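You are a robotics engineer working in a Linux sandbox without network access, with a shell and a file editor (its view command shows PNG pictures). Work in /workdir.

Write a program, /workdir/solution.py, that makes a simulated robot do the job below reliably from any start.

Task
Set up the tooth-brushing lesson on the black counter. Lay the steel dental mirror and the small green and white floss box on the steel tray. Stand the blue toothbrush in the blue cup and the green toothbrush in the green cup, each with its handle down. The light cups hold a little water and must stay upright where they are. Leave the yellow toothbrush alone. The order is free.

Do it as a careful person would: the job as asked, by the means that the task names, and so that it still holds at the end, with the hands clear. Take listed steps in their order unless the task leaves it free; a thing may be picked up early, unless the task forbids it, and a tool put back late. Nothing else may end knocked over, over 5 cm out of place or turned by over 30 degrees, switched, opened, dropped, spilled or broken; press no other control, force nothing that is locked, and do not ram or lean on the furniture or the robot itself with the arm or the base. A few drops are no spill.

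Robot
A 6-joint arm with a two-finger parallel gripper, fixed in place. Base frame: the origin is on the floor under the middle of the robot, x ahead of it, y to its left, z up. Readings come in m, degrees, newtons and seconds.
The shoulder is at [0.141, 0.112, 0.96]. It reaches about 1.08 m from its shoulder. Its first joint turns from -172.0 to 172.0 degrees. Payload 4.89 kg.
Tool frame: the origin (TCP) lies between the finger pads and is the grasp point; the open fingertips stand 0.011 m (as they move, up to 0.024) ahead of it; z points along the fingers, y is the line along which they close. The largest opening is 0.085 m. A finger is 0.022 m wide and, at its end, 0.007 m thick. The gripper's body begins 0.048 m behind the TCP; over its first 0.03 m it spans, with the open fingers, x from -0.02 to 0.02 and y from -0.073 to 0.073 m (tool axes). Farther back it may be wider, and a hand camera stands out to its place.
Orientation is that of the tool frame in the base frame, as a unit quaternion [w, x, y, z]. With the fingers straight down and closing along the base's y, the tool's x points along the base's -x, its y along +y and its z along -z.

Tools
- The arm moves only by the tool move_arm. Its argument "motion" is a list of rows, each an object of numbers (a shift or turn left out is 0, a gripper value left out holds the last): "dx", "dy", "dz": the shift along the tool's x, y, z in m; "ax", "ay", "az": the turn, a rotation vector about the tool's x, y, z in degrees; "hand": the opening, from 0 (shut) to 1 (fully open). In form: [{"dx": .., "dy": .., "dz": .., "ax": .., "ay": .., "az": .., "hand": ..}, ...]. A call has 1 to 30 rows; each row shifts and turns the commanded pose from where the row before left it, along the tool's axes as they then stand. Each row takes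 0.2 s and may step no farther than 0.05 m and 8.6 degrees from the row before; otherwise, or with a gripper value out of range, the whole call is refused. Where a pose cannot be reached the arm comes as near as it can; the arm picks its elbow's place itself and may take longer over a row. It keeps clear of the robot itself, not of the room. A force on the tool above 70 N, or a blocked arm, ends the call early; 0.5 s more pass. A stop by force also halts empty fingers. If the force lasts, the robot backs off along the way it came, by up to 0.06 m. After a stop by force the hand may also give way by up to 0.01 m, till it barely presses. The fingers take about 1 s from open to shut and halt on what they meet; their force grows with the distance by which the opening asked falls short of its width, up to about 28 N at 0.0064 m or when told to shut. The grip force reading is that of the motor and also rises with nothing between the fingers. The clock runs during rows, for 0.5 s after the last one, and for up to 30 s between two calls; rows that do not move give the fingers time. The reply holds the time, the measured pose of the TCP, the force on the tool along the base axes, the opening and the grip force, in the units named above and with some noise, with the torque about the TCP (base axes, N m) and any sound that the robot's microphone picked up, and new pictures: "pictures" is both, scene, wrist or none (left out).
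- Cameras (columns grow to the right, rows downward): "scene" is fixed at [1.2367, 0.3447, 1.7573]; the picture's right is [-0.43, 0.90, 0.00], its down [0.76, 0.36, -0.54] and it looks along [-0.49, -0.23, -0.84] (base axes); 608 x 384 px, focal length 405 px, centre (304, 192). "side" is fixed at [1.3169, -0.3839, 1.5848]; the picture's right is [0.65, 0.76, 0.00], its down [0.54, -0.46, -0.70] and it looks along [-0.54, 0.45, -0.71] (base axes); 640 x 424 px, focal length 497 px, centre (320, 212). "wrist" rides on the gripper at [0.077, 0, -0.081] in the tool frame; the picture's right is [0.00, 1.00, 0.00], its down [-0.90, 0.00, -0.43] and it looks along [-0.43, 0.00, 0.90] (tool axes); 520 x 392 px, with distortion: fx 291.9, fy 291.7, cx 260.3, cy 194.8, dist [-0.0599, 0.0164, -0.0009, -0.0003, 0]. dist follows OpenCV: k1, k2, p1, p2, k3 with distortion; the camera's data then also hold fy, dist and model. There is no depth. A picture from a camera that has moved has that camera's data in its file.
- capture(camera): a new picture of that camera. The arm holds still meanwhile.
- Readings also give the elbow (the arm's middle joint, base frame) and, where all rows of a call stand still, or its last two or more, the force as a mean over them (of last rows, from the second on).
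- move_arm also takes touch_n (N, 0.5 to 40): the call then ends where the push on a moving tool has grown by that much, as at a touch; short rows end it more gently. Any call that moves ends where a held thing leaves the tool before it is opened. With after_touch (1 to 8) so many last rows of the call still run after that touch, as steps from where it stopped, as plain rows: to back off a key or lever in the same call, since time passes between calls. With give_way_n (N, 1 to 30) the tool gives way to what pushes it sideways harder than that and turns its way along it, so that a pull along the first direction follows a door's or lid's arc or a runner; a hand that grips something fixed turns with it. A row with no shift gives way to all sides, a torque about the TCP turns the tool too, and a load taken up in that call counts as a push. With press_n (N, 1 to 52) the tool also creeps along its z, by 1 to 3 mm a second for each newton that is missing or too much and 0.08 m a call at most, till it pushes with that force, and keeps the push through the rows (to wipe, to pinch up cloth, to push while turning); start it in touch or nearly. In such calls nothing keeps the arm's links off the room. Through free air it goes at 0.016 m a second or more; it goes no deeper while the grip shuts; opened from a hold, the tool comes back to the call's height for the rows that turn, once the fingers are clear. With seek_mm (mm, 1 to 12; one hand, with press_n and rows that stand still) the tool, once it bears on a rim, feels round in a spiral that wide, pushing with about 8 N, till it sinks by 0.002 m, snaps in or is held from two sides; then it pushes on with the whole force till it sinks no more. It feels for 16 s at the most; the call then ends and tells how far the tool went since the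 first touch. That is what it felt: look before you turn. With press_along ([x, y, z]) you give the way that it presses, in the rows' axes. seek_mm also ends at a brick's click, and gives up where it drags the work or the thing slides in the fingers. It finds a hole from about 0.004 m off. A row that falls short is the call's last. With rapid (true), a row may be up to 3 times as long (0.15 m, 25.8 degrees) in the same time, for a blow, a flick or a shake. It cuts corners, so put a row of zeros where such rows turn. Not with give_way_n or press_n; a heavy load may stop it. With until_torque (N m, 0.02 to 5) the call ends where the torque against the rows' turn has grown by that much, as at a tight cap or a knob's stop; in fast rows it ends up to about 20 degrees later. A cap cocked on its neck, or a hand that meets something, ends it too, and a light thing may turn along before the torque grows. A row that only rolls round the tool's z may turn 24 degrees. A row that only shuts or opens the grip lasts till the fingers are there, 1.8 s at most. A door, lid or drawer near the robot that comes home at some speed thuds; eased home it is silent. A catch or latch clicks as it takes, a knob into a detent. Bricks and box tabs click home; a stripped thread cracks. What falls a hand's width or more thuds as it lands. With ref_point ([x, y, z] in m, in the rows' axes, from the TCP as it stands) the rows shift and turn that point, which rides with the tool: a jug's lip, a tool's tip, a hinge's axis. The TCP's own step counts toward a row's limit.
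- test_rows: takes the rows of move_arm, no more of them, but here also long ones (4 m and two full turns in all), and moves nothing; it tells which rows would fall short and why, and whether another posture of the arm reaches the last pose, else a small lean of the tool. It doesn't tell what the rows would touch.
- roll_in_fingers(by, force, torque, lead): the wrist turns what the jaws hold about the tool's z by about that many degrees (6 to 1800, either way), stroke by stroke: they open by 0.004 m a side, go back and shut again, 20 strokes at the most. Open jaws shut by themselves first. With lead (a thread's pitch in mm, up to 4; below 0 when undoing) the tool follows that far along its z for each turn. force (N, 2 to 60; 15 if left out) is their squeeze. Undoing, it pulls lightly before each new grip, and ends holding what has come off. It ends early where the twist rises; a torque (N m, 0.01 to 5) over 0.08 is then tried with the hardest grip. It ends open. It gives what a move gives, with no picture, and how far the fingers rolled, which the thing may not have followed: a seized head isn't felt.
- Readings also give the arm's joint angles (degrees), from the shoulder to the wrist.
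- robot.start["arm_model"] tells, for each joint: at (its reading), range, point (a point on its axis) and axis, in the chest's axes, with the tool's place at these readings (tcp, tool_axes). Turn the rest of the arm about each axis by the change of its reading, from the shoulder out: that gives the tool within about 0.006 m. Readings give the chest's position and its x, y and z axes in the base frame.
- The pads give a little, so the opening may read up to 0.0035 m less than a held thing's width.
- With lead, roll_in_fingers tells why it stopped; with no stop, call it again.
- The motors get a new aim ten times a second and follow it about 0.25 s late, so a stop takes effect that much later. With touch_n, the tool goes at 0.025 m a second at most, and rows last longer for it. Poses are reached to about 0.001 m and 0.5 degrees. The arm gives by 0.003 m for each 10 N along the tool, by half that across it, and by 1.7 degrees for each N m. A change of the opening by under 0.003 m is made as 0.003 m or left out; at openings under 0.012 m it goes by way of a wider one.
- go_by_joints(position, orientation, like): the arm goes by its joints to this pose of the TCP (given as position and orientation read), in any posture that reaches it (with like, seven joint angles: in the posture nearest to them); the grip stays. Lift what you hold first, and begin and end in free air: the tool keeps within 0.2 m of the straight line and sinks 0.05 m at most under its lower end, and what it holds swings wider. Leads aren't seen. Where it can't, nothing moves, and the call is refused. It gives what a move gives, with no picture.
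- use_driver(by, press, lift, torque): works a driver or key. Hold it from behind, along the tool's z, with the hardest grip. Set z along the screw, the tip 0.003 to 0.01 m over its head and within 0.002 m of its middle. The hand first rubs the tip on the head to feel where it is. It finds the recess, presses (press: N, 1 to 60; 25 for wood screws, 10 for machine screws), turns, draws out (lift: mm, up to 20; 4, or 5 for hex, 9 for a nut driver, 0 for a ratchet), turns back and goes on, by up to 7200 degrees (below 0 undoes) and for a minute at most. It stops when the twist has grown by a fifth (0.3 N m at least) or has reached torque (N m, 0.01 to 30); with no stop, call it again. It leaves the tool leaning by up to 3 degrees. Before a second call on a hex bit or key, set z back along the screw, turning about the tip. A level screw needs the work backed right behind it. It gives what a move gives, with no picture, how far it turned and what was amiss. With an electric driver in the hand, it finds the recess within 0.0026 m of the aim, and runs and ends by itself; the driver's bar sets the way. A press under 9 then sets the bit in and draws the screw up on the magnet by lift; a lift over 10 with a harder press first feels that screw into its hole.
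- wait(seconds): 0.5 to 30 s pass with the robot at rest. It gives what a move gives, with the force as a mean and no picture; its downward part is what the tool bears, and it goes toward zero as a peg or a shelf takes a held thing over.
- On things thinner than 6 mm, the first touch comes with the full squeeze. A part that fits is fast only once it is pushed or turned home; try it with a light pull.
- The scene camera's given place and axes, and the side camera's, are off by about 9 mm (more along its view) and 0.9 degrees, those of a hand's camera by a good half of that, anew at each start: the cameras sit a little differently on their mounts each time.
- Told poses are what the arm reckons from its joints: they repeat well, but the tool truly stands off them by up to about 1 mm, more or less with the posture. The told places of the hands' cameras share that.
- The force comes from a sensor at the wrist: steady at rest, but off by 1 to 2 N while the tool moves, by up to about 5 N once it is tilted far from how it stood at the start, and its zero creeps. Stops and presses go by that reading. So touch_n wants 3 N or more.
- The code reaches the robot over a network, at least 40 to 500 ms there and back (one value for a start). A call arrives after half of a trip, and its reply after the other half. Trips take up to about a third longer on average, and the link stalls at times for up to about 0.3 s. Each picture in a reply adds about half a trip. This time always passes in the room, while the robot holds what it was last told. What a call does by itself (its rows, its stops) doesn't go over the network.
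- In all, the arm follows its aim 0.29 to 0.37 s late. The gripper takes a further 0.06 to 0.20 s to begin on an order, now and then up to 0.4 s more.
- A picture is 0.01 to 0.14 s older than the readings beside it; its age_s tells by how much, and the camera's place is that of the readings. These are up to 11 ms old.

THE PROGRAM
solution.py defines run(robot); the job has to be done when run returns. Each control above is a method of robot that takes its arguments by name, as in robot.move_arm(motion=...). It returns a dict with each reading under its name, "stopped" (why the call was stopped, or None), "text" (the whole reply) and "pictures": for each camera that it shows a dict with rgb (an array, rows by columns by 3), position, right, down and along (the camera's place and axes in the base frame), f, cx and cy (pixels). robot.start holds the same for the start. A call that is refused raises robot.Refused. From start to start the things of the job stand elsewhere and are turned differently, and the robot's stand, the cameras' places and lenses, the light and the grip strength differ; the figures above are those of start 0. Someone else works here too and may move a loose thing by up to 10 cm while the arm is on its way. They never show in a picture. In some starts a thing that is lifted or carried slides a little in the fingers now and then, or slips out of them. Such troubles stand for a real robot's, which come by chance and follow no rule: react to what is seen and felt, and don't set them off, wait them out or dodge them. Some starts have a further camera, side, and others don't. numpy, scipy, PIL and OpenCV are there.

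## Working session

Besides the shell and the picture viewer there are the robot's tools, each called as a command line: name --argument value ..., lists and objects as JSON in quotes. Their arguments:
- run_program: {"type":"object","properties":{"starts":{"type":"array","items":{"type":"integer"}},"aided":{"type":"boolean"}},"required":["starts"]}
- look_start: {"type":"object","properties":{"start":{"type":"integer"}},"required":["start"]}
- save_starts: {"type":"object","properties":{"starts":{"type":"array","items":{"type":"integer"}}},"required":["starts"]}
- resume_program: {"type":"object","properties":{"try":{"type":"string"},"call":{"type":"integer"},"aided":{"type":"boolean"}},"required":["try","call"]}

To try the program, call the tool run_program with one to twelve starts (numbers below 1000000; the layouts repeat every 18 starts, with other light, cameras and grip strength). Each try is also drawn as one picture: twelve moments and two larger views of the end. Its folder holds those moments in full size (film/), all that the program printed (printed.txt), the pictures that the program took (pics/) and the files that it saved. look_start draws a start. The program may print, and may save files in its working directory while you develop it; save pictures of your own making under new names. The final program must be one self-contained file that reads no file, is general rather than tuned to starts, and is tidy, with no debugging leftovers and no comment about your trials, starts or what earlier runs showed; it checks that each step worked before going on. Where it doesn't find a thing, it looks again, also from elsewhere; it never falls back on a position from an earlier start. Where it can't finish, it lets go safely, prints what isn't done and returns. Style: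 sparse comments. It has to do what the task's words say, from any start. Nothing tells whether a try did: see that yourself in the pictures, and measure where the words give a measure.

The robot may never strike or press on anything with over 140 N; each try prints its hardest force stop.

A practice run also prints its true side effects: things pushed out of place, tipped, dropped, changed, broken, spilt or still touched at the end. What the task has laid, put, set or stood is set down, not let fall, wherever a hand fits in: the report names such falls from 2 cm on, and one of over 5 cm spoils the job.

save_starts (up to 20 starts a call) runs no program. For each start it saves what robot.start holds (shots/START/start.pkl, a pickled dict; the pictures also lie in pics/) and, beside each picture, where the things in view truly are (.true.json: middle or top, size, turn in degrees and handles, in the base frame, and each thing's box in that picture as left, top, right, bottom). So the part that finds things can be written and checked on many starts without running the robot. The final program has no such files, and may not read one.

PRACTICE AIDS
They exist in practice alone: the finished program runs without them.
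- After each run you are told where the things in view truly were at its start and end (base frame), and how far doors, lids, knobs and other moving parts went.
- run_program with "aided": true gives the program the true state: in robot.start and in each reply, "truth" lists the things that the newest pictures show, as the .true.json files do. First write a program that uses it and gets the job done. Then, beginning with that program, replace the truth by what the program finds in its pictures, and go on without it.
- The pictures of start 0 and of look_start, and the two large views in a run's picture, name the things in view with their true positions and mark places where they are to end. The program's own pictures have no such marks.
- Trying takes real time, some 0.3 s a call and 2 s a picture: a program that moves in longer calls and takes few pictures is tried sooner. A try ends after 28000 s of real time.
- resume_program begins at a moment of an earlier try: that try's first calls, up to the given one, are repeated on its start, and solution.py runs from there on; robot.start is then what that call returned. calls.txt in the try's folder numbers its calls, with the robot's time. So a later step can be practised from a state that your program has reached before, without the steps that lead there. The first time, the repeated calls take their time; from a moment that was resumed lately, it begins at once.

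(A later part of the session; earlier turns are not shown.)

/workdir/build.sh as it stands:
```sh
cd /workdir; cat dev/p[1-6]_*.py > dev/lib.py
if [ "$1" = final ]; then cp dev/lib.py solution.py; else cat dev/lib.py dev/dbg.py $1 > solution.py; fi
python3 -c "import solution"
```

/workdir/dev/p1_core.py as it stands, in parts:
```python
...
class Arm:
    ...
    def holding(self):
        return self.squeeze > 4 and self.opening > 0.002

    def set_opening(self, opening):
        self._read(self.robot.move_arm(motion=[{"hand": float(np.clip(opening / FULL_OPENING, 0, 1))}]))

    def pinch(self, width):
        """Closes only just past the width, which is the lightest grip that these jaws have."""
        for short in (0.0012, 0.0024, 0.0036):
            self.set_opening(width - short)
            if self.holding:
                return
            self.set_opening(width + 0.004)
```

```bash
cd /workdir && cat dev/p3_shapes.py dev/p4_scene.py
```

```text
# ---------------------------------------------------------------- what the things look like

CUP_HEIGHT, CUP_RIM, CUP_FOOT = 0.08, 0.035, 0.025
FLOOR = 0.004
LID, LID_SIZE = shift(0.092, 0, 0.018) @ turn(y=18 * DEG) @ shift(z=0.095), (0.014, 0.294, 0.194)


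def cup_radius(height):
    return CUP_FOOT + (CUP_RIM - CUP_FOOT) * height / CUP_HEIGHT


def edge(start, end, count):
    """Probes on a straight edge: its points, and the way out, which is to the right."""
    at = np.linspace(start, end, count)
    return np.stack([at, np.broadcast_to(unit(np.cross(at[-1] - at[0], UP)), at.shape)])


def flanks(x0, x1, radius, count):
    return np.hstack([edge((x0, -radius, 0), (x1, -radius, 0), count), edge((x1, radius, 0), (x0, radius, 0), count)])


def ends(x0, x1):
    return np.hstack([edge((x1, -0.002, 0), (x1, 0.002, 0), 2), edge((x0, 0.002, 0), (x0, -0.002, 0), 2)])


def ring(x, radius, count):
    out = heading(np.arange(count) * 2 * np.pi / count)
    return np.stack([out * radius + (x, 0, 0), out])


def outline(x0, x1, y0, y1, z, count):
    corners = np.array([(x0, y0, z), (x1, y0, z), (x1, y1, z), (x0, y1, z)])
    return np.hstack([edge(0.88 * a + 0.12 * b, 0.12 * a + 0.88 * b, count)
                      for a, b in zip(corners, np.roll(corners, -1, 0))])


class Shape:
    """Groups of probes, each of which compares a feature just inside an edge with that just outside it."""

    def __init__(self, groups, size, height, anchor, blob, yaws=72, gap=0.003, contrast=1.0, rod=False):
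        self.groups, self.size, self.height = groups, np.array(size), height
        self.anchor, self.blob, self.gap, self.contrast, self.rod = np.array(anchor), blob, gap, contrast, rod
        self.seed = groups[0][0]
        self.yaws = np.arange(yaws) * 2 * np.pi / yaws

    def probes(self, poses, eye, stride):
        if self.rod:
            axis = poses[:, :3, 0]
            across = unit(np.cross(eye - poses[:, :3, 3], axis))
            poses = frame(np.stack([axis, across, np.cross(axis, across)], -1), poses[:, :3, 3])
        for feature, (at, out) in self.groups:
            step = stride if len(at) > 12 else 1
            yield feature, apply(poses, at[::step]), out[::step] @ np.swapaxes(poses[:, :3, :3], 1, 2)

    def match(self, view, mask, poses, gap=None, softness=1.0, stride=1):
        """For each pose: how well each group fits, from 0 to 1, and the share of it that is in view."""
        fits, shares = [], []
        for feature, at, out in self.probes(poses, view.eye, stride):
            out = out * (gap or self.gap)
            value, seen = view.sample(np.stack([at - out, at + out]), view.features[feature], mask)
            seen = seen.min(0) > 0.99
            step = np.maximum(value[0] - value[1], value[1] - value[0] if feature == GREY else 0)
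            good = np.tanh(step / (softness * self.contrast))
            fits.append(((good * seen).sum(1) + 0.02) / (seen.sum(1) + 0.04))
            shares.append(seen.mean(1))
        return np.array(fits).T, np.array(shares).T

    def rate(self, view, mask, poses, **how):
        fits, shares = self.match(view, mask, poses, **how)
        return np.exp(np.log(fits + 0.05).mean(1)) - 0.05, (shares.mean(1) + shares.min(1)) / 2

    def fit(self, view, mask, pose):
        """Slides and turns the shape onto the picture. Returns its pose, its score and the share in view."""
        lever = max(self.size[0] / 2, 0.03)
        spins = (0, -1, 1) if len(self.yaws) > 1 else (0,)
        moves = grid((0, -1, 1), (0, -1, 1), spins)
        pixel = norm(pose[:3, 3] - view.eye) / view.focal[0]
        for step in (0.004, 0.002, 0.001, 0.0005, 0.00025):
            deltas = lying(*(moves * step / (1, 1, lever)).T, z=0)
            for _ in range(5):
                poses = pose @ deltas
                fits, shares = self.match(view, mask, poses, min(self.gap, max(1.5 * step, 1.2 * pixel)), 3.0)
                weights = np.minimum(shares[0], 0.5) + 1e-6
                best = np.argmax(fits @ weights / weights.sum() - 0.3 * step * norm(moves))
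                pose = poses[best]
                if best == 0:
                    break
        score, share = self.rate(view, mask, pose[None])
        return pose, score[0], share[0]

    def search(self, view, mask, counter):
        """The best match anywhere on the counter."""
        cell = 0.003 if self.blob < 0.035 else 0.007
        across, along = np.meshgrid(np.arange(-0.03, counter.depth, cell), np.arange(-0.95, 0.95, cell))
        cells = counter.point(across, along, self.height + self.anchor[2])
        value, seen = view.sample(cells, view.features[self.seed], mask)
        seen = (seen > 0.99) & ((across > 0.005) | (self.seed not in (PALE, SPECKS)))
        if seen.sum() < 100:
            return None
        value = (value - np.median(value[seen])) * seen
        blobs = cv2.GaussianBlur(value, (0, 0), self.blob / cell) - cv2.GaussianBlur(value, (0, 0), 2.5 * self.blob / cell)
        order = np.argsort(-blobs.ravel())[:250]
        seeds = cells.reshape(-1, 3)[order[blobs.ravel()[order] > 0.06]]
        if not len(seeds):
            return None
        poses = (frame(origin=seeds)[:, None] @ turn(z=self.yaws) @ shift(*-self.anchor)).reshape(-1, 4, 4)
        score, share = self.rate(view, mask, poses, stride=3)
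        score = score * np.minimum(share / 0.7, 1)
        found = []
        for _ in range(4):
            best = poses[np.argmax(score)]
            found.append(self.fit(view, mask, best))
            score[(norm(poses[:, :3, 3] - best[:3, 3]) < 0.012) & (poses[:, :3, 0] @ best[:3, 0] > 0.9)] = 0
        return max(found, key=lambda f: f[1] * min(f[2] / 0.7, 1))


class Cup(Shape):
    def __init__(self, colour):
        super().__init__([(colour, None)], (2 * CUP_RIM, 2 * CUP_RIM, CUP_HEIGHT), 0, (0, 0, 0.04), 0.02,
                         yaws=1, contrast=0.4)

    def probes(self, poses, eye, stride):
        """The outline: the foot's near arc, two sides, and the rim's far arc or, seen from below, its near arc."""
        base = poses[:, None, :3, 3]
        x, y, height = np.moveaxis(eye - base, -1, 0)
        spread = np.arccos(np.minimum(cup_radius(height) / np.hypot(x, y), 1))
        arcs = np.arange(-172.5, 180, 15) * DEG
        on_rim = np.abs(arcs) >= spread
        arcs = np.where(on_rim & (height < CUP_HEIGHT), np.pi - arcs, arcs)
        out = heading(np.arctan2(y, x) + np.hstack([arcs, spread * np.repeat((1, -1), 4)]))
        level = CUP_HEIGHT * np.hstack([on_rim, np.where(spread > 0, np.tile((0.2, 0.4, 0.6, 0.8), 2), 1)])[..., None]
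        at = base + out * cup_radius(level) + level * UP
        upright = (np.arange(32) >= 24)[:, None] & (spread[..., None] > 0)
        across = unit(np.cross(np.where(upright, out / 8 + UP, np.cross(UP, out)), at - eye))
        yield self.seed, at, across * np.sign(dot(across, at - base - CUP_HEIGHT / 2 * UP))[..., None]


def brush(colour):
    handle = np.hstack([flanks(-0.083, 0.025, 0.0058, 8), ends(-0.09, 0.03), ends(-0.09, 0.03)])
    head = np.hstack([flanks(0.036, 0.055, 0.003, 3), flanks(0.066, 0.085, 0.007, 3)])
    return Shape([(colour, handle), (PALE, head)], (0.18, 0.013, 0.015), 0.0045, (-0.03, 0, 0), 0.004, rod=True)


def held_handle(colour):
    parts = (flanks(-0.085, 0.026, 0.006, 30), edge((0.029, -0.004, 0.002), (0.029, 0.004, 0.002), 5),
             edge((-0.089, 0.003, 0.002), (-0.089, -0.003, 0.002), 5))
    return Shape([(colour, part) for part in parts], (0.18, 0.013, 0.015), 0.0045, (0, 0, 0), 0.004, contrast=0.7)


def keyboard():
    keys = np.array([(0.069 - 0.018 * row, 0.11 - 0.007 * row - 0.018 * i, 0.016)
                     for row, count in enumerate((12, 12, 10, 10)) for i in range(count)])
    out = heading((np.arange(len(keys)) % 4 * 90 + 45) * DEG)
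    rim = np.vstack([keys[:12:2], keys[34::2], keys[[0, 12, 24, 34]], keys[[11, 23, 33, 43]]])
    away = 3.3 * heading(np.repeat((0, 180, 90, -90), (6, 5, 4, 4)) * DEG)
    return [(SPECKS, np.stack([keys + 0.0055 * out, out])), (SPECKS, np.stack([rim + 0.00275 * away, away / 2]))]


SHAPES = {
    "green cup": Cup(GREEN),
    "blue cup": Cup(BLUE),
    "laptop": Shape(keyboard(), (0.19, 0.29, 0.018), 0, (0.042, 0.005, 0.016), 0.03, gap=0.0055),
    "tray": Shape([(PALE, outline(-0.125, 0.125, -0.075, 0.075, 0.018, 8) * [[[1]], [[0.7]]]),
                   (PALE, outline(-0.118, 0.118, -0.068, 0.068, 0.012, 5) * [[[1]], [[4]]])],
                  (0.25, 0.15, 0.018), 0, (0, 0, 0), 0.04, gap=0.003),
    "green brush": brush(GREEN),
    "blue brush": brush(BLUE),
    "yellow brush": brush(YELLOW),
    "floss box": Shape([(GREEN, outline(-0.024, 0.024, 0, 0.0225, 0.009, 4)),
                        (GREY, outline(-0.024, 0.024, -0.0225, 0, 0.009, 4))],
                       (0.048, 0.045, 0.018), 0.009, (0, 0.011, 0.009), 0.008, yaws=36),
    "mirror": Shape([(BLUE, ring(-0.066, 0.0042, 12)[:, [11, 0, 1]]), (BLUE, ring(-0.066, 0.0042, 12)[:, 3:10]),
                     (GREY, flanks(-0.055, 0.028, 0.0035, 8)),
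                     (GREY, np.hstack([flanks(0, 0.028, 0.0035, 4), ring(0.069, 0.011, 10)]))],
                    (0.16, 0.022, 0.009), 0.004, (-0.066, 0, 0), 0.003,
                    yaws=120, rod=True),
}


# ---------------------------------------------------------------- where the things are

def box_corners(pose, size):
    return apply(pose, grid(*[(-s / 2, s / 2) for s in size]))


def cup_hull(pose, margin):
    out = heading(np.arange(16) * np.pi / 8)
    return apply(pose, np.vstack([out * (CUP_FOOT + margin), out * (CUP_RIM + margin) + CUP_HEIGHT * UP]))


def box_distance(points, pose, size):
    over = np.abs((points - pose[:3, 3]) @ pose[:3, :3]) - np.asarray(size) / 2
    return norm(np.maximum(over, 0)) + np.minimum(over.max(-1), 0)


def solid(name, pose):
    """The box round a thing."""
    size, height = SHAPES[name].size, SHAPES[name].height
    return pose @ shift(z=size[2] / 2 - height), size


def thing_balls(name):
    """Balls (x, y, z, radius) that cover a thing."""
    if name == "floss box":
        return grid((-0.016, 0, 0.016), (-0.015, 0, 0.015), (0,), (0.009,))
    if name == "mirror":
        return np.vstack([grid(np.linspace(-0.077, 0.05, 12), (0,), (0,), (0.004,)), (0.069, 0, 0.007, 0.011)])
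    return grid(np.linspace(-0.085, 0.084, 14), (0,), (0,), (0.006,))


def in_cup(azimuth, lean, spin=0.0, foot=-0.018, height=FLOOR + 0.003):
    """A brush's pose in its cup's frame, with the end of its handle `foot` from the cup's axis."""
    return turn(z=azimuth) @ shift(foot, 0, height) @ turn(y=lean - np.pi / 2) @ turn(x=spin) @ shift(x=0.09)


def brush_in_fingers(view, name, held):
    """The pose in the tool of a held brush, from the ends and the apparent width of its handle."""
    colour = SHAPES[name].seed
    shape, plain, middle = held_handle(colour), view.features[colour], int(view.centre[0])
    view.features[colour] = plain / np.maximum(plain[:, middle - 20:middle + 20].max(1, keepdims=True), 0.5)
    best = held
    for step, reach in ((0.003, (13, 1, 1, 4, 7)), (0.0015, (2,) * 5), (0.0007, (2,) * 5), (0.0007, (2,) * 5)):
        x, y, yaw, z, pitch = grid(*[np.arange(-r, r + 1) * step for r in reach]).T
        tries = shift(x, y / 3, z) @ turn(y=pitch / 0.06, z=yaw / 0.3) @ best
        fits, shares = shape.match(view, np.ones_like(plain), view.tool @ tries, max(0.7 * step, 0.001),
                                   stride=4 if step > 0.002 else 1)
        score = (0.4 + (fits - 0.4) * np.minimum(2 * shares, 1)) @ (0.6, 0.2, 0.2)
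        best = tries[np.argmax(score - 3 * moved_by(tries @ inv(held), np.eye(4), 0.06))]
    view.features[colour] = plain
    return best


class Scene:
    """What is known of the things on the counter. A thing at its goal is kept relative to that goal."""
    FOUND = 0.62

    def __init__(self, counter, mount):
        self.counter, self.mount = counter, mount
        self.poses = {}
        self.missed = set()
        self.placed = {}
        self.cord = np.zeros((0, 3))

    def everything(self):
        return {**self.poses, **{name: self.poses[GOALS[name]] @ pose for name, pose in self.placed.items()}}

    def put(self, name, pose, at_goal=False):
        self.missed.discard(name)
        self.placed.pop(name, None)
        self.poses.pop(name, None)
        if at_goal:
            self.placed[name] = inv(self.poses[GOALS[name]]) @ pose
        else:
            self.poses[name] = pose

    def over_tray(self, pose):
        return "tray" in self.poses and (np.abs((inv(self.poses["tray"]) @ pose)[:2, 3]) < (0.125, 0.075)).all()

    def flat(self, name, pose):
        """How the thing would lie at this place."""
        return lying(*pose[:2, 3], yaw_of(pose), TOP + SHAPES[name].height + FLOOR * self.over_tray(pose))

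    def mask(self, view, name):
        """The part of the picture where this thing is neither hidden nor to be taken for another."""
        mask = view.open.copy()
        for other, pose in self.everything().items():
            if other == name or "cup" in name or other in self.missed:
                continue
            if other == "laptop":
                view.hide(mask, box_corners(pose @ LID, LID_SIZE))
            elif "cup" in other:
                view.hide(mask, cup_hull(pose, 0.003))
            elif name == "mirror" and other != "tray":
                centre, size = solid(other, pose)
                view.hide(mask, box_corners(centre, size + 0.003))
        return mask

    def search(self, views, name):
        found = [SHAPES[name].search(view, self.mask(view, name), self.counter) for view in views]
        found = [(*f, view) for f, view in zip(found, views)
                 if f and f[1] > self.FOUND and f[2] > (0.78 if "cup" in name else 0.5)]
        if not found:
            return None
        pose, _, _, view = max(found, key=lambda f: f[1] * f[2])
        if name in GOALS and self.over_tray(pose):
            pose = self.track(view, name, self.flat(name, pose), 0.003)[0]
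        return pose

    def track(self, view, name, pose, reach):
        shape, mask = SHAPES[name], self.mask(view, name)
        offsets = np.arange(-reach, reach + 1e-4, 0.003)
        poses = pose @ shift(*grid(offsets, offsets).T)
        score, share = shape.rate(view, mask, poses, stride=2)
        return shape.fit(view, mask, poses[np.argmax(score * share)])

    def survey(self, views, names):
        """Finds these things anew, and with them the error in the hand camera's mount."""
        for name in names:
            pose = self.search(views, name)
            if pose is None:
                self.missed.add(name)
            else:
                self.put(name, pose)
        for reach in (0.018, 0.003):
            self._calibrate(views, reach)
        self.counter.refine(views)
        self._trace_cord(views)

    def update(self, view, name, anywhere=False):
        """Follows a thing in a new picture; returns whether the picture shows it."""
        last = self.poses.get(name)
        if name not in self.missed:
            if SHAPES[name].rate(view, self.mask(view, name), last[None])[1][0] < 0.3:
                return False
            pose, score, share = self.track(view, name, last, 0.003)
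            if score > self.FOUND:
                if share > 0.6:
                    self.put(name, pose)
                return True
            if share > 0.6:
                self.missed.add(name)
        pose = self.search([view], name)
        if pose is None or not (anywhere or last is not None and moved_by(last, pose, 0) < 0.13):
            return False
        self.put(name, pose)
        return True

    def at_goal(self, view, name):
        """The thing's pose if the picture shows it standing in its cup or lying free on the tray."""
        if "brush" in name:
            azimuth, lean = (grid(np.arange(0, 360, 3), (18, 22, 26, 30, 34)) * DEG).T
            poses = self.poses[GOALS[name]] @ in_cup(azimuth, lean, foot=0.027 - 0.076 * np.tan(lean))
            score, share = SHAPES[name].rate(view, view.open, poses)
            best = np.argmax(score * share)
            return poses[best] if score[best] > 0.5 and share[best] > 0.6 else None
        pose, score, share = self.track(view, name, self.everything()[name], 0.009)
        if score < 0.55 or share < 0.6:
            pose = self.search([view], name)
        if pose is None or not self.over_tray(pose):
            return None
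        balls = thing_balls(name)
        return pose if (self.distance(apply(pose, balls[:, :3]), (name,)) - balls[:, 3]).min() > -0.003 else None

    def _calibrate(self, views, reach):
        names, sights = [name for name in self.poses if name not in self.missed], []
        for view, (i, name) in product(views, enumerate(names)):
            pose, score, share = self.track(view, name, self.poses[name], reach)
            if score > self.FOUND and share > 0.85:
                shape = SHAPES[name]
                marks = shape.anchor + grid((-1, 1), (0,), (0,)) * (len(shape.yaws) > 1) * shape.size[0] / 3
                sights.append((view, i, marks, view.pixels(apply(pose, marks)), 0.4 if name == "tray" else 1))

        def moved(x):
            return [self.poses[name] @ lying(*change, z=0) for name, change in zip(names, x[6:].reshape(-1, 3))]

        def errors(x):
            self.mount[:] = x[:6]
            for view in views:
                view.recalibrate()
            poses = moved(x)
            misses = [weight * (view.pixels(apply(poses[i], marks)) - seen).ravel()
                      for view, i, marks, seen, weight in sights]
            return np.concatenate(misses + [x[:3] / 0.01, x[3:6] / (1.2 * DEG), x[6:] / 0.1])

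        x = least_squares(errors, np.append(self.mount, np.zeros(3 * len(names))), loss="soft_l1", f_scale=0.7,
                          x_scale=0.01, max_nfev=25).x
        errors(x)
        self.poses.update(zip(names, moved(x)))

    def _trace_cord(self, views):
        """Thin white things that most views agree on and that no known thing explains."""
        cells = self.counter.point(*np.meshgrid(np.arange(0.004, self.counter.depth - 0.02, 0.003),
                                                np.arange(-0.8, 0.8, 0.003)), 0.004)
        white, seen = 0, 0
        for view in views:
            specks, clear = view.sample(cells, view.features[SPECKS], self.mask(view, "cord"))
            white, seen = white + clear * (specks > 2.2), seen + clear
        cord = (white > 0.5 * seen) & (white > 1.5)
        for name, pose in self.everything().items():
            cord &= box_distance(cells, *solid(name, pose)) > 0.004
        self.cord = cells[cord]

    def distance(self, points, skip=()):
        """From each point to the nearest obstacle but the counter's top. Tall ones count as a little larger."""
        here, depth = self.counter.pose, self.counter.depth
        tall = [box_distance(points, here @ shift(depth + 0.49, 0, 0), (1, 4, 0.28)),
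                box_distance(points, here @ shift(-0.58, 0, 0), (1, 4, 0.16))]
        low = [np.full(points.shape[:-1], 1.0)]
        for name, pose in self.everything().items():
            if name in skip:
                continue
            if "cup" in name:
                p = points - pose[:3, 3]
                over = vec(norm(p[..., :2]) - cup_radius(np.clip(p[..., 2], 0, CUP_HEIGHT)), p[..., 2] - CUP_HEIGHT)
                tall.append(norm(np.maximum(over, 0)) + np.minimum(over.max(-1), 0))
            elif name == "laptop":
                tall += [box_distance(points, *solid(name, pose)), box_distance(points, pose @ LID, LID_SIZE)]
            elif name == "tray":
                p = (points - pose[:3, 3]) @ pose[:3, :3]
                beyond = (np.abs(p[..., :2]) - (0.119, 0.069)).max(-1)
                low.append(np.hypot(np.maximum(np.abs(beyond) - 0.006, 0), np.maximum(p[..., 2] - 0.018, 0)))
            else:
                (tall if "brush" in name and name in self.placed else low).append(box_distance(points, *solid(name, pose)))
        if len(self.cord):
            near = points[..., 2] < TOP + 0.06
            low[0][near] = np.minimum(cKDTree(self.cord).query(points[near], distance_upper_bound=0.06)[0] - 0.002, 1)
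            plug = self.counter.local(self.cord)
            plug = np.median(plug[plug[:, 0] > plug[:, 0].max() - 0.03, 1])
            tall.append(box_distance(points, here @ shift(depth, plug, 0), (0.1, 0.07, 0.17)))
        return np.minimum(np.min(tall, 0) - 0.003, np.min(low, 0))
```

```bash
cd /workdir && cat dev/p5_plan.py
```

```text
# ---------------------------------------------------------------- planning

CAMERA = np.array([(0.077, 0, -0.081)])


def hand_balls(opening):
    """Balls (x, y, z, radius) that cover the hand; the first twelve are the fingertips."""
    tip, gap = tip_reach(opening), opening / 2
    ends = [(x, gap + 0.004, tip - 0.004, 0.004) for x in (-0.008, -0.003, 0.003, 0.008)]
    ends += [(x, gap + 0.006, tip - 0.013, 0.0065) for x in (-0.005, 0.005)]
    side = [(x, gap + 0.007, tip - 0.025, 0.008) for x in (-0.005, 0.005)]
    side += [(0, gap + 0.014, tip - 0.044, 0.016), (0, 0.022, -0.058, 0.022), (0, 0.035, -0.08, 0.022)]
    side += np.linspace((0, gap + 0.025, tip - 0.043, 0.01), (0, 0.062, -0.074, 0.012), 4).tolist()
    rest = [(0, 0, z, 0.042) for z in (-0.11, -0.14, -0.17, -0.2)]
    rest += [(-0.044, 0, -0.092, 0.019), (-0.044, 0, -0.112, 0.019), (0.083, 0, -0.095, 0.023), (0.055, 0, -0.117, 0.01)]
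    mirrored = np.array((1, -1, 1, 1))
    return np.vstack([ends, ends * mirrored, side, side * mirrored, rest])


def width_of(name, grip=np.eye(4)):
    if name == "floss box":
        return 0.048 if abs(grip[0, 1]) > 0.7 else 0.045
    return 0.008 if name == "mirror" else 0.012


def release_opening(name):
    return width_of(name) + 0.016


def tilt_of(tools):
    return np.arccos(np.clip(-tools[..., 2, 2], -1, 1))


class Planner:
    """Rates candidate poses of the tool by reach and by room. A load is a name and a pose in the tool."""

    def __init__(self, kin, scene):
        self.kin, self.scene = kin, scene

    def clearance(self, q, opening, load=None, skip=(), landing=False):
        """The least gap between the robot, with its load, and anything else."""
        tools, joints = self.kin.chain(q)
        balls = hand_balls(opening)
        touching = np.arange(len(balls)) < 12
        if load:
            extra, skip = thing_balls(load[0]), (*skip, load[0])
            balls = np.vstack([balls, np.column_stack([apply(load[1], extra[:, :3]), extra[:, 3]])])
            touching = np.append(touching, np.ones(len(extra), bool))
        blend = np.array([(1, 0, 0, 0), (0.6, 0.4, 0, 0), (0.4, 0.6, 0, 0), (0.2, 0.8, 0, 0), (0, 1, 0, 0),
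                          (0, 0.5, 0.5, 0), (0, 0, 1, 0), (0, 0, 0, 1)])
        points = np.concatenate([apply(tools, balls[:, :3]), blend @ joints], -2)
        radii = np.append(balls[:, 3], (0.075, 0.05, 0.05, 0.05, 0.065, 0.05, 0.063, 0.063))
        to_top = points[..., 2] - TOP + np.append(touching & landing, np.zeros(len(blend)))
        return (np.minimum(self.scene.distance(points, skip), to_top) - radii).min(-1)

    def cost(self, tools, opening, **how):
        q = self.kin.joints(tools)
        room = self.kin.room(q)
        cost = np.full(len(tools), np.inf)
        fine = np.flatnonzero(room > 0)
        if len(fine):
            gap = self.clearance(q[fine], opening, **how)
            cost[fine] = np.where(gap > 0, 4 * np.exp(-np.abs(gap) / 0.006) + np.exp(-room[fine] / (6 * DEG)), np.inf)
        return cost

    def _worst(self, base, legs):
        """Adds to the base cost that of the worst leg; a leg is poses, an opening and further options."""
        worst = np.where(np.isfinite(base), 0.0, np.inf)
        for tools, opening, how in legs:
            left = np.flatnonzero(np.isfinite(worst))
            if len(left):
                worst[left] = np.maximum(worst[left], self.cost(tools[left], opening, **how))
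        return base + worst

    def grasps(self, name, opening, anywhere=False):
        """Grasps as poses of the tool in the thing's frame, with their costs, the best first."""
        if name == "floss box":
            spots, best, turns = (0,), 0, (0, 90, 180, 270)
        elif name == "mirror":
            spots, best, turns = np.arange(-0.05, 0.021, 0.01), 0, (0, 180)
        elif anywhere:
            spots, best, turns = np.arange(-0.078, 0.021, 0.014), 0, (0, 180)
        else:
            spots, best, turns = (0.013, 0.02), 0.02, (0, 180)
        x, yaw, pitch, roll = grid(spots, turns, np.arange(-32, 33, 8), (-14, -7, 0, 7, 14)).T
        grips = shift(x) @ turn(z=yaw * DEG) @ turn(y=pitch * DEG) @ turn(x=roll * DEG) @ FINGERS_DOWN
        gap = 0.002 + tip_reach(0.045) - tip_reach(opening) if name == "floss box" else 0.0012
        corner = 0.011 * np.abs(grips[:, 2, 0]) + (opening / 2 + 0.007) * np.abs(grips[:, 2, 1])
        grips = grips @ shift(z=(SHAPES[name].height - gap - corner) / -grips[:, 2, 2] - tip_reach(opening))
        cost = np.abs(x - best) * 25 + (pitch / 24) ** 2 + (roll / 6) ** 2
        if "brush" in name and not anywhere:
            cost += 3 * (yaw == 0)  # with the camera on the handle's side, the cup stays in view
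        tools, how = self.scene.poses[name] @ grips, dict(skip=(name,), landing=True)
        cost = self._worst(cost, [(tools @ shift(z=-back), opening, how) for back in (0, 0.03, 0.07)]
                           + [(above(tools, 0.03), width_of(name), how)])
        order = np.argsort(cost)[:np.isfinite(cost).sum()]
        return grips[order], cost[order]

    def pick(self, name):
        """A grasp, its opening, and whether the thing can go straight to its goal with it."""
        openings = width_of(name) + np.array((0.02, 0.013))
        best, least = None, np.inf
        for opening, extra in zip(openings, (0, 2)):
            for grip, cost in list(zip(*self.grasps(name, opening)))[:25]:
                if cost + extra + 0.3 > least:
                    break
                cost += extra + (self.into_cup if "brush" in name else self.onto_tray)(name, inv(grip))[-1]
                if cost < least:
                    best, least = (grip, opening, True), cost
        for opening in openings:
            if best is None:
                best = next(((grip, opening, False) for grip in self.grasps(name, opening, True)[0]), None)
        if best is None:
            raise Trouble(f"there is no room to grasp the {name}")
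        return best

    def into_cup(self, name, held):
        """Poses of the tool with the handle's end over the cup's middle and on its floor, and their cost."""
        cup = GOALS[name]
        base = self.scene.poses[cup]
        azimuth, spin, lean = (grid(np.arange(0, 360, 15), (0, -30, 30, -60, 60), (14, 22)) * DEG).T
        entry = base @ in_cup(azimuth, lean, spin, 0, CUP_HEIGHT + 0.03) @ inv(held)
        tools = base @ in_cup(azimuth, lean, spin, 0.0047 - 0.038 * np.tan(lean), FLOOR) @ inv(held)
        resting = apply(base @ in_cup(azimuth, 33 * DEG), thing_balls(name)[-5:, :3])
        gap = self.scene.distance(resting, (cup, name)).min(-1) - 0.008
        cost = np.where(gap > 0, np.exp(-np.abs(gap) / 0.02), np.inf) + (spin / (60 * DEG)) ** 2
        cost = cost + (tilt_of(tools) / (60 * DEG)) ** 2 + lean / (10 * DEG)
        legs = [(tools @ shift(z=-back), release_opening(name), dict(skip=(name,))) for back in (0, 0.025, 0.05)]
        legs += [(frame(tools[:, :3, :3], part * entry[:, :3, 3] + (1 - part) * tools[:, :3, 3]), width_of(name),
                  dict(skip=(cup,), load=(name, held))) for part in (0.5, 1)]
        cost = self._worst(cost, legs)
        best = np.argmin(cost)
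        return entry[best], tools[best], cost[best]

    def _lay(self, name, held, poses, cost):
        """The best pose of the tool for laying the thing at one of these poses, if need be a little tilted."""
        out = unit((poses[:, :3, 3] - self.kin.base) * (1, 1, 0))
        tilts = np.repeat(np.array((0, 4, 8)) * DEG, len(poses))
        poses, out, cost = np.tile(poses, (3, 1, 1)), np.tile(out, (3, 1)), np.tile(cost, 3)
        poses[:, :3, :3] = turn(*(np.cross(out, UP) * tilts[:, None]).T)[:, :3, :3] @ poses[:, :3, :3]
        sag = np.abs(poses[:, 2, :2]) @ SHAPES[name].size[:2] / 2
        tools = above(poses, sag) @ inv(held)
        how = dict(landing=True, load=(name, held))
        legs = [(above(tools, height), release_opening(name), how) for height in (0, 0.03, 0.07)]
        cost = self._worst(cost + tilts / (5 * DEG) + sag * 150, legs)
        return tools[np.argmin(cost)], cost.min()

    def onto_tray(self, name, held):
        if name == "mirror":
            x, y, yaw = grid((-0.015, 0, 0.015), (-0.028, 0.028), (0, 180)).T
        else:
            x, y, yaw = grid(np.arange(-0.07, 0.071, 0.035), (-0.025, 0.025), np.arange(0, 360, 45)).T
        poses = self.scene.poses["tray"] @ lying(x, y, yaw * DEG, FLOOR + SHAPES[name].height)
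        return self._lay(name, held, poses, np.abs(x) * 4 + (yaw % 90 > 0) * 0.3)

    def onto_counter(self, name, held, near):
        """A free place within easy reach."""
        along = np.clip(self.scene.counter.local(near)[1], -0.25, 0.25)
        across, along, yaw = grid((0.12, 0.18, 0.24, 0.3), along + np.arange(-0.3, 0.31, 0.06), np.arange(0, 360, 45)).T
        spots = self.scene.counter.point(across, along, SHAPES[name].height)
        poses = frame(origin=spots) @ turn(z=yaw * DEG)
        gap = self.scene.distance(apply(poses, thing_balls(name)[:, :3]), (name,)).min(-1)
        cost = 2 * norm(spots - near) + 6 * np.exp(-np.maximum(gap, 0) / 0.025)
        cost += 5 * np.maximum(norm(spots[:, :2]) - 0.8, 0) + 100 * np.array([self.scene.over_tray(p) for p in poses])
        order = np.argsort(cost)[:60]
        return self._lay(name, held, poses[order], cost[order])

    def viewpoint(self, start, target, axes, cost, aims, opening, load=None, name=None, tried=()):
        """A free pose with one of these orientations that has the target at one of these tool points."""
        tools = (frame(axes, target)[:, None] @ frame(origin=-np.array(aims))).reshape(-1, 4, 4)
        q = self.kin.joints(tools)
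        cost = np.add.outer(cost, np.arange(len(aims)) * 0.2).ravel() + 0.3 * norm(q - self.kin.joints(start))
        for other in tried:
            cost += 5 * np.exp(-norm(apply(tools, CAMERA) - apply(other, CAMERA))[:, 0] / 0.15)
        if load:
            cost += 20 * np.maximum(0.12 - self.scene.counter.local(tools[:, :3, 3])[:, 0], 0)
        order = np.argsort(cost)
        order = order[self.kin.room(q[order]) > 3 * DEG][:400]
        tools, cost = tools[order], cost[order]
        cost[self.clearance(q[order], opening, load) < 0.025] = np.inf
        if name:
            marks = apply(self.scene.everything()[name], grid((-0.4, 0, 0.4), (0,), (0.5,)) * SHAPES[name].size)
            rays = marks + unit(apply(tools, CAMERA) - marks) * np.arange(0.03, 0.23, 0.015)[:, None, None, None]
            cost += 6 * (self.scene.distance(rays, (name,)) < 0).any(0).mean(-1)
        if not np.isfinite(cost).any():
            raise Trouble("there is no free place to look from")
        return tools[np.argmin(cost)]

    def _ways(self, start, goal):
        """Ways with the tool on a line, then on the joints' arc; the least detour at either end comes first."""
        q0, q1 = self.kin.joints(start), self.kin.joints(goal)
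        t = np.linspace(0, 1, 61)[:, None]
        bump = np.sin(np.clip(np.minimum(t, 1 - t) / 0.25, 0, 1) * np.pi / 2)
        detours = np.vstack([np.outer((0, 0.03, 0.06, 0.1, 0.16, 0.24), UP),
                             0.1 * heading(np.arange(8) * 45 * DEG) + 0.06 * UP])
        lengths = norm(detours) + 2 * norm(detours[:, :2])
        choices = sorted(product(range(len(detours)), range(len(detours)), (0, 1)),
                         key=lambda c: lengths[c[0]] + lengths[c[1]] + 0.3 * c[2])
        for first, last, arc in choices:
            wait = 0.17 * (np.array((first, last)) > 0)
            s = np.clip((t - wait[0]) / (1 - wait.sum()), 0, 1)
            s = s * s * (3 - 2 * s)
            tools = self.kin.chain(q0 + (q1 - q0) * s)[0]
            if not arc:
                tools[:, :3, 3] = start[:3, 3] + (goal - start)[:3, 3] * s
            tools[:, :3, 3] += bump * (detours[first] + (detours[last] - detours[first]) * s)
            q = self.kin.joints(tools)
            if self.kin.room(q).min() > min(self.kin.room(q0), 0) - DEG and np.abs(np.diff(q, axis=0)).max() < 20 * DEG:
                yield tools, q

    def route(self, start, goal, opening, load=None):
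        best, least = None, -np.inf
        for tools, q in self._ways(start, goal):
            gap = self.clearance(q, opening, load)
            away = [gap[i] - 0.003 + 0.2 * norm(tools[:, :3, 3] - tools[i, :3, 3]) for i in (0, -1)]
            spare = (gap - np.minimum(np.minimum(*away), 0.025)).min()
            if spare > least:
                best, least = tools, spare
            if spare >= 0:
                break
        if least < -0.012:
            raise Trouble("there is no free way")
        return best[1:]
```

```bash
cd /workdir && cat dev/p6_job.py dev/dbg.py
```

```text
# ---------------------------------------------------------------- the job

class Job:
    def __init__(self, robot):
        self.robot, self.arm = robot, Arm(robot)
        mount = np.zeros(6)
        views = [View(picture, mount, self.arm.pose, self.arm.opening) if camera == "wrist" else View(picture, np.zeros(6))
                 for camera, picture in robot.start["pictures"].items()]
        self.scene = Scene(Counter(views), mount)
        self.plan = Planner(self.arm.kin, self.scene)
        self.load = None

    # ---- moving

    def follow(self, poses, pace, **options):
        arrived = self.arm.follow(poses, pace, **options)
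        if self.load and not self.arm.holding:
            (name, held), self.load = self.load, None
            self.scene.put(name, self.scene.flat(name, self.arm.pose @ held))
            self.scene.missed.add(name)
            raise Trouble(f"the {name} slipped out of the fingers")
        return arrived

    def go(self, goal, pace=0.5, **options):
        return self.follow(between(self.arm.aim, goal, np.linspace(0, 1, 9)[1:]), pace, **options)

    def travel(self, goal):
        if not self.follow(self.plan.route(self.arm.aim, goal, self.arm.opening, self.load), 0.8 if self.load else 1):
            self.go(above(self.arm.aim, 0.03))
            raise Trouble("the arm was held up on its way")

    def hover(self, target, yaws, yaw_costs, aims, name=None, tried=()):
        """Points the hand at the target from above, leaning where reach, room or sight ask for it."""
        leans = np.vstack([(0, 0), grid(np.arange(6, 49, 6), (0,)), grid((12, 24, 36), np.arange(45, 360, 45))])
        tilt, side = np.tile(leans * DEG, (len(yaws), 1)).T
        outward = target - self.arm.kin.base
        axis = np.cross(heading(np.arctan2(outward[1], outward[0]) + side), UP)
        axes = turn(*(axis * tilt[:, None]).T) @ turn(z=np.repeat(yaws, len(leans))) @ FINGERS_DOWN
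        cost = tilt / (12 * DEG) + np.repeat(yaw_costs, len(leans))
        self.travel(self.plan.viewpoint(self.arm.aim, target, axes[:, :3, :3], cost, aims, self.arm.opening,
                                        self.load, name, tried))

    # ---- looking

    def snap(self):
        picture = self.robot.capture(camera="wrist")["pictures"]["wrist"]
        view = View(picture, self.scene.mount, self.arm.pose, self.arm.opening)
        if self.load:
            view.hide(view.open, box_corners(*solid(self.load[0], view.tool @ self.load[1])))
        return view

    def sees(self, name, view):
        """Whether the picture shows this thing; the other loose things are followed in it too."""
        for other in SHAPES:
            if other != name and other not in self.scene.placed and not (self.load and other == self.load[0]):
                self.scene.update(view, other)
        return self.scene.update(view, name, anywhere=True)

    def stays(self, name, within):
        """Whether a new picture shows the thing where it was expected."""
        expected = self.scene.poses[name]
        if not self.sees(name, self.snap()):
            self.scene.missed.add(name)
            return False
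        return moved_by(expected, self.scene.poses[name]) < within

    def survey(self, names, offset=0.0):
        counter, views = self.scene.counter, []
        if self.arm.opening < 0.08:
            self.arm.set_opening(FULL_OPENING)
        for side, along in product((1, -1), (0.5, 0.2, -0.1, -0.4)):
            yaws = counter.angle + side * np.array((90, 70, 110)) * DEG
            self.hover(counter.point(0.25, side * (along + offset)), yaws, (0, 1.5, 1.5), [(0, 0, 0.4), (0, 0, 0.45)])
            views.append(self.snap())
        self.scene.survey(views, names)

    def views_of(self, name):
        """Pictures of the place where the thing was last seen, each from another side."""
        tried = []
        for distance in (0.22, 0.3, 0.36) if name in self.scene.poses else ():
            yaws = yaw_of(self.arm.aim) + np.arange(8) * 45 * DEG
            aims = grid((0,), (0.09, -0.09) if self.load else (0,), (distance, distance + 0.06))
            self.hover(self.scene.poses[name][:3, 3], yaws, np.zeros(8), aims, name, tried)
            tried.append(self.arm.pose)
            yield self.snap()

    def locate(self, name):
        if any(self.sees(name, view) for view in self.views_of(name)):
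            return
        if not self.load:
            self.survey([name], 0.08)
            if name not in self.scene.missed:
                return
        raise Trouble(f"the {name} is not to be seen")

    def verify(self, name):
        """Looks whether the thing is at its goal, and notes the answer."""
        scene, goal = self.scene, GOALS[name]
        for view in self.views_of(goal):
            pose = scene.at_goal(view, name) if self.sees(goal, view) else None
            if pose is not None:
                scene.put(name, pose, at_goal=True)
                return True
        if name in scene.placed:
            scene.put(name, scene.flat(name, scene.everything()[name]))
        scene.missed.add(name)
        return False

    # ---- taking

    def reach_for(self, name, grip, opening):
        """Brings the open fingers round the thing; returns whether it is seen to lie between them."""
        arm = self.arm
        if abs(arm.opening - opening) > 0.002:
            arm.set_opening(opening)
        self.travel(self.scene.poses[name] @ grip @ shift(z=-0.07))
        if not self.stays(name, 0.01):
            return False
        tool = self.scene.poses[name] @ grip
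        if self.go(tool @ shift(z=-0.028)) and self.go(above(tool, 0.005), 0.2, touch_n=4):
            if name == "floss box":
                touched = not self.go(tool, 0.05, touch_n=4)
            else:
                touched = not self.go(above(tool, -0.005), 0.05, touch_n=4)
            self.go(above(arm.pose, 0.0012) if touched else tool)
            if self.stays(name, 0.012):
                return True
        self.go(tool @ shift(z=-0.07))
        return False

    def take(self, name):
        """Grasps and lifts the thing; returns whether this grasp can bring it to its goal."""
        arm, scene = self.arm, self.scene
        for _ in range(4):
            if name in scene.missed:
                self.locate(name)
            grip, opening, direct = self.plan.pick(name)
            if self.reach_for(name, grip, opening):
                break
        else:
            raise Trouble(f"the fingers did not get round the {name}")
        width = width_of(name, grip)
        if name == "floss box":
            arm.pinch(width)
        else:
            arm.set_opening(0)
        if not arm.holding or abs(arm.opening - width) > 0.004:
            arm.set_opening(opening)
            self.go(arm.aim @ shift(z=-0.07))
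            scene.missed.add(name)
            raise Trouble(f"the fingers did not close on the {name}")
        held = inv(grip)
        held[[0, 2], 3] = (inv(arm.pose) @ scene.poses[name])[[0, 2], 3]
        self.load = name, held
        self.go(above(arm.aim, 0.03), 0.3)
        return direct

    # ---- delivering

    def let_go(self, retreat):
        """Opens the fingers and draws back; returns where the load was."""
        (name, held), self.load = self.load, None
        pose = self.arm.pose @ held
        self.arm.set_opening(release_opening(name))
        self.go(retreat, 0.3)
        return pose

    def lower(self, tool):
        """Lowers the load till it touches; it may hang lower than it was grasped."""
        self.go(above(tool, 0.04))
        self.go(above(tool, -0.012), 0.12, touch_n=3.5)
        if self.arm.pose[2, 3] - tool[2, 3] > 0.022:
            self.go(above(tool, 0.07))
            raise Trouble(f"the {self.load[0]} met something on its way down")
        return self.let_go(above(self.arm.aim, 0.07))

    def lay_on_tray(self, name):
        for _ in range(4):
            if "tray" in self.scene.missed:
                self.locate("tray")
            tool, cost = self.plan.onto_tray(*self.load)
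            if not np.isfinite(cost):
                raise Trouble(f"there is no room for the {name} on the tray")
            self.travel(above(tool, 0.07))
            if self.stays("tray", 0.008):
                return self.scene.flat(name, self.lower(tool))
        raise Trouble("the tray does not stay where it was seen")

    def put_aside(self):
        name = self.load[0]
        if "brush" in name:
            self.check_brush(self.snap())
        tool, cost = self.plan.onto_counter(*self.load, self.arm.pose[:3, 3])
        if not np.isfinite(cost):
            raise Trouble(f"there is no room to put down the {name}")
        self.travel(above(tool, 0.07))
        self.scene.put(name, self.scene.flat(name, self.lower(tool)))

    def check_brush(self, view):
        """Returns whether the brush has slid in the fingers."""
        name, held = self.load
        seen = brush_in_fingers(view, name, held)
        slid = moved_by(held @ shift(-0.09), seen @ shift(-0.09), 0) > 0.006
        if slid:
            self.load = name, seen
        return slid

    def way_into_cup(self):
        entry, bottom, cost = self.plan.into_cup(*self.load)
        if not np.isfinite(cost):
            raise Trouble(f"there is no room to reach into the {GOALS[self.load[0]]}")
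        return entry, bottom

    def face_cup(self, cup):
        """Looks at the cup from beside it, with the brush already upright."""
        arm, scene = self.arm, self.scene
        for _ in range(3):
            entry, expected = self.way_into_cup()[0], scene.poses[cup]
            axes = between(entry, turn(z=yaw_of(entry)) @ FINGERS_DOWN, np.linspace(0, 0.8, 5))[:, :3, :3]
            aims = [(x, y, z) for z in (0.2, 0.25, 0.3) for x in (0, -0.04, 0.04) for y in (0.55 * z, -0.55 * z)]
            self.travel(self.plan.viewpoint(arm.aim, expected[:3, 3] + 0.04 * UP, axes, np.linspace(0, 2, 5), aims,
                                            arm.opening, self.load, cup))
            view = self.snap()
            self.check_brush(view)
            if not self.sees(cup, view):
                self.locate(cup)
            if moved_by(expected, scene.poses[cup], 0) < 0.01:
                return
        raise Trouble(f"the {cup} does not stay where it was seen")

    def stand_in_cup(self, name):
        arm, scene, cup = self.arm, self.scene, GOALS[name]
        for _ in range(3):
            self.face_cup(cup)
            for _ in range(3):
                entry, bottom = self.way_into_cup()
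                self.travel(entry)
                if not self.check_brush(self.snap()):
                    break
            self.go(bottom, 0.15, touch_n=3.5)
            seen, score, share = scene.track(self.snap(), cup, scene.poses[cup], 0.015)
            around = share < 0.3 or score > 0.45 and moved_by(seen, scene.poses[cup], 0) < 0.014
            if around and arm.pose[2, 3] - bottom[2, 3] < 0.03:
                pose = self.let_go(arm.aim @ shift(z=-0.05))
                return scene.poses[cup] @ in_cup(yaw_of(inv(scene.poses[cup]) @ pose), 30 * DEG)
            self.go(entry, 0.3)
        raise Trouble(f"the {name} did not go into the {cup}")

    def deliver(self, name):
        scene, goal = self.scene, GOALS[name]
        if goal in scene.missed:
            self.locate(goal)
        if name in scene.missed and name in scene.poses:
            if moved_by(scene.poses[name], scene.poses[goal], 0) < 0.25 and self.verify(name):
                return
        if not self.take(name):
            return self.put_aside()
        scene.put(name, self.stand_in_cup(name) if "brush" in name else self.lay_on_tray(name), at_goal=True)
        if not self.verify(name):
            raise Trouble(f"the {name} is not seen at the {goal}")

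    def free_hand(self):
        """Puts down what is still held: at a free place, or else right where it is."""
        for _ in range(2):
            if self.load:
                self.attempt(self.put_aside)
        if self.load:
            name = self.load[0]
            self.go(above(self.arm.aim, TOP - self.arm.aim[2, 3]), 0.2, touch_n=3.5)
            self.scene.put(name, self.scene.flat(name, self.let_go(self.arm.aim @ shift(z=-0.07))))
            self.scene.missed.add(name)

    def attempt(self, step, *arguments):
        try:
            step(*arguments)
        except (Trouble, self.robot.Refused) as trouble:
            print(trouble)

    def work(self):
        scene = self.scene
        self.survey(list(SHAPES))
        if scene.missed:
            self.survey([name for name in SHAPES if name in scene.missed], 0.15)
        tries = dict.fromkeys(GOALS, 0)
        for _ in range(3):
            while todo := [name for name in GOALS if name not in scene.placed and tries[name] < 5]:
                name = min(todo, key=lambda name: tries[name] // 3)
                tries[name] += 1
                self.attempt(self.deliver, name)
                self.attempt(self.free_hand)
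            done = list(scene.placed)
            for name in done:
                self.attempt(self.verify, name)
            if len(scene.placed) == len(done):
                break


def run(robot):
    done = {}
    try:
        job = Job(robot)
        done = job.scene.placed
        job.work()
    except (Trouble, robot.Refused) as trouble:
        print(trouble)
    for name, goal in GOALS.items():
        if name not in done:
            print(f"Not done: the {name} is not {'on' if goal == 'tray' else 'in'} the {goal}.")


# ======== development wrapper (not part of the final program)
import pickle, traceback, time
_LOG=[]; _run=run; _state={'tag':'','truth':None,'t':0}
def _say(*a):
    _state.setdefault('lines',[]).append('%5.1f '%_state['t']+' '.join(str(x) for x in a))
def _wrap(cls,name,show=None):
    f=getattr(cls,name)
    def g(self,*a,**k):
        old=_state['tag']
        if cls is Job: _state['tag']=old+'/'+name+''.join(':'+x for x in a if isinstance(x,str))
        try:
            r=f(self,*a,**k)
            if show: show(self,a,k,r)
            return r
        except Trouble as e:
            if not hasattr(e,'said'): _say('TROUBLE',_state['tag'],e); e.said=1
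            raise
        finally: _state['tag']=old
    setattr(cls,name,g)
class _Spy:
    def __init__(s,r): s.r=r; s.start=r.start; s.n=0
    def __getattr__(s,name):
        f=getattr(s.r,name)
        if name=='Refused': return f
        def g(**k):
            r=f(**k); s.n+=1
            if 'time_s' in r: _state['t']=r['time_s']
            if name=='capture':
                j=_state['job']
                _LOG.append(dict(pic=r['pictures'][k['camera']],tool=j.arm.pose,opening=j.arm.opening,truth=r.get('truth'),tag=_state['tag'],t=_state['t'],load=j.load,poses=dict(j.scene.poses),placed=dict(j.scene.placed),missed=set(j.scene.missed),mount=j.scene.mount.copy(),call=s.n))
            elif r.get('stopped') or r.get('heard') or (len(k.get('motion',[0,0]))==1 and (r['finger_force']>2 or 'floss' in _state['tag'])):
                _say('  c%d'%s.n,_state['tag'].split('/')[-1],'z',r['position'][2],'open',k['motion'][0].get('hand') and round(k['motion'][0]['hand']*.085,4) or '',r['opening'],r['finger_force'],'Fz',r['ft_force'][2],(r['stopped'] or '').replace('stopped in ','').replace('the force on the tool changed by as much','touch')[:36],r.get('heard') or '')
            return r
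        return g
def _pic(): return 'p%d %s'%(len(_LOG)-1,_state['tag'].split('/')[-1])
for _n in ('survey','locate','take','reach_for','lay_on_tray','stand_in_cup','face_cup','deliver','let_go','put_aside','free_hand','right_cup'):
    if hasattr(Job,_n): _wrap(Job,_n)
_wrap(Job,'verify',lambda s,a,k,r:_say(_pic(),r,s.scene.missed or ''))
_wrap(Job,'stays',lambda s,a,k,r:None if r else _say(_pic(),'NOT THERE',s.scene.missed or ''))
_wrap(Job,'check_brush',lambda s,a,k,r:_say(_pic(),'SLID') if r else None)
_wrap(Planner,'pick',lambda s,a,k,r:_say('pick',a[0],'Hh'[int(r[0][0,0]>0)],np.round(np.arcsin(r[0][:2,2])/DEG),round(r[1],3),r[2]))
_init=Job.__init__
def _i(self,robot): _state['job']=self; _init(self,robot)
Job.__init__=_i
def run(robot):
    try: _run(_Spy(robot))
    except Exception: print(traceback.format_exc()[-900:])
    j=_state['job']
    open('log.txt','w').write('\n'.join(_state.get('lines',[]))+'\n')
    c=j.scene.counter
    pickle.dump(dict(start=robot.start,shots=_LOG,counter=(c.angle,c.front,c.depth),cord=j.scene.cord),open('shots.pkl','wb'))
```

```bash
cd /workdir && python3 - <<'E'
import re
s=open('dev/p1_core.py').read()
old=s[s.index("    def pinch(self, width):"):]
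new='''    def pinch(self, width):
        """Closes only a little past the width, for a grip that a thin box can bear."""
        for short in (0.0032, 0.0044, 0.0056):
            self.set_opening(width - short)
            if self.squeeze > 6:
                return
            self.set_opening(width + 0.004)
'''
s=s.replace(old,new).replace("self.squeeze > 4 and","self.squeeze > 3 and")
open('dev/p1_core.py','w').write(s)
E
sh build.sh; for i in 1 2 3 4 5 6 7 8; do echo == $i; grep -E "take|floss" runs/008_start$i/log.txt | grep -v touch | head -8; done; cat lg.sh
```

```text
== 1
 57.8   c25 take:mirror z 0.8046 open  0.0088 33.8 Fz -0.1  
 75.0 pick floss box h [ 0. -0.] 0.065 True
 77.9   c35 reach_for:floss box z 1.0003 open 0.065 0.0651 0.1 Fz -0.4  
 93.3   c43 take:floss box z 0.8041 open 0.0468 0.0481 2.0 Fz 0.1  
 94.9   c44 take:floss box z 0.8041 open 0.052 0.0517 0.0 Fz 0.0  
 96.4   c45 take:floss box z 0.8042 open 0.0456 0.0477 5.5 Fz 0.2  
114.4 p15 verify:floss box True 
148.9   c71 take:green brush z 0.8087 open  0.0124 34.0 Fz -0.7  
== 2
 55.2   c25 take:mirror z 0.805 open  0.0088 25.7 Fz 0.0  
 72.2 pick floss box h [ 0. -0.] 0.065 True
 74.8   c35 reach_for:floss box z 0.999 open 0.065 0.0653 0.1 Fz -0.6  
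 88.8   c43 take:floss box z 0.8033 open 0.0468 0.048 1.2 Fz -0.1  
 90.3   c44 take:floss box z 0.8033 open 0.052 0.052 0.0 Fz -0.3  
 92.5   c45 take:floss box z 0.8034 open 0.0456 0.0477 6.7 Fz -0.4  
113.1 p15 verify:floss box True 
147.5   c73 take:green brush z 0.8046 open  0.012 25.9 Fz 0.0  
== 3
 49.4   c25 take:mirror z 0.8046 open  0.0089 29.4 Fz 0.6  
 68.2 pick floss box h [ 0. -8.] 0.065 True
 70.5   c35 reach_for:floss box z 0.999 open 0.065 0.0656 0.1 Fz 0.0  
 86.1 p13 stays:floss box NOT THERE {'floss box'}
 90.2 pick floss box h [ 0. -8.] 0.065 True
101.8   c54 take:floss box z 0.8056 open 0.0468 0.0475 2.8 Fz 0.9  
103.0   c55 take:floss box z 0.8056 open 0.052 0.0524 0.1 Fz 0.7  
104.2   c56 take:floss box z 0.8057 open 0.0456 0.0475 7.5 Fz 0.8  
== 4
 51.3   c25 take:mirror z 0.8066 open  0.0087 30.7 Fz 0.5  
 68.8 pick floss box h [ 0. -0.] 0.065 True
 71.3   c35 reach_for:floss box z 0.9995 open 0.065 0.0655 0.1 Fz -0.4  
 86.9   c43 take:floss box z 0.8043 open 0.0468 0.0481 3.0 Fz 0.0  
 88.5   c44 take:floss box z 0.8034 open 0.052 0.0524 0.1 Fz -0.3  
 89.8   c45 take:floss box z 0.8035 open 0.0456 0.0477 5.4 Fz -0.1  
107.3 p15 verify:floss box True 
122.9   c63 take:green brush z 0.8071 open  0.012 31.2 Fz -0.9  
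== 5
 45.3   c25 take:mirror z 0.8049 open  0.0088 22.5 Fz 0.1  
 59.2 pick floss box h [ 0. -0.] 0.065 True
 61.0   c35 reach_for:floss box z 1.0001 open 0.065 0.0655 0.1 Fz 0.0  
 70.2 p13 stays:floss box NOT THERE {'floss box'}
 74.2 pick floss box H [-0.  0.] 0.065 True
 88.2   c53 take:floss box z 0.8043 open 0.0468 0.0481 2.2 Fz 0.7  
 89.4   c54 take:floss box z 0.8043 open 0.052 0.0527 0.0 Fz 0.9  
 90.7   c55 take:floss box z 0.8044 open 0.0456 0.0477 4.0 Fz 0.8  
== 6
 50.4   c25 take:mirror z 0.8046 open  0.0088 36.9 Fz 0.3  
 65.7 pick floss box h [ 0. -0.] 0.065 True
 68.1   c35 reach_for:floss box z 1.0 open 0.065 0.0652 0.0 Fz 0.4  
 80.5   c43 take:floss box z 0.8044 open 0.0468 0.048 1.5 Fz 0.5  
 81.7   c44 take:floss box z 0.8044 open 0.052 0.0528 0.1 Fz 0.3  
 82.9   c45 take:floss box z 0.8045 open 0.0456 0.0476 5.0 Fz 0.7  
102.5 p15 verify:floss box True 
121.3   c63 take:green brush z 0.8061 open  0.012 37.2 Fz 0.7  
== 7
 53.0   c25 take:mirror z 0.8042 open  0.0088 39.4 Fz 0.0  
 69.0 pick floss box h [ 0. -0.] 0.065 True
 71.3   c35 reach_for:floss box z 0.9994 open 0.065 0.0651 0.1 Fz -0.5  
 84.8   c43 take:floss box z 0.8044 open 0.0468 0.0477 2.6 Fz 0.5  
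 86.1   c44 take:floss box z 0.8044 open 0.052 0.0525 0.0 Fz 0.2  
 87.7   c45 take:floss box z 0.8045 open 0.0456 0.0477 5.7 Fz 0.4  
103.4 p15 verify:floss box True 
121.0   c63 take:green brush z 0.8036 open  0.012 39.9 Fz 0.6  
== 8
 48.3   c25 take:mirror z 0.8068 open  0.0086 29.7 Fz 0.7  
 64.0 pick floss box H [-0. 16.] 0.065 True
 66.0   c35 reach_for:floss box z 0.9948 open 0.065 0.0652 0.0 Fz -0.2  
 77.2   c43 take:floss box z 0.8066 open 0.0468 0.0479 1.5 Fz 0.7  
 78.3   c44 take:floss box z 0.8066 open 0.052 0.0515 0.2 Fz 0.7  
 79.7   c45 take:floss box z 0.8067 open 0.0456 0.0475 7.0 Fz 1.1  
 97.4 p16 verify:floss box True 
110.2   c65 take:green brush z 0.8063 open  0.0119 29.9 Fz 0.4  
for r in "$@"; do echo "== $r"; cut -c1-130 /workdir/runs/$r/log.txt | tr -s ' '; done
```

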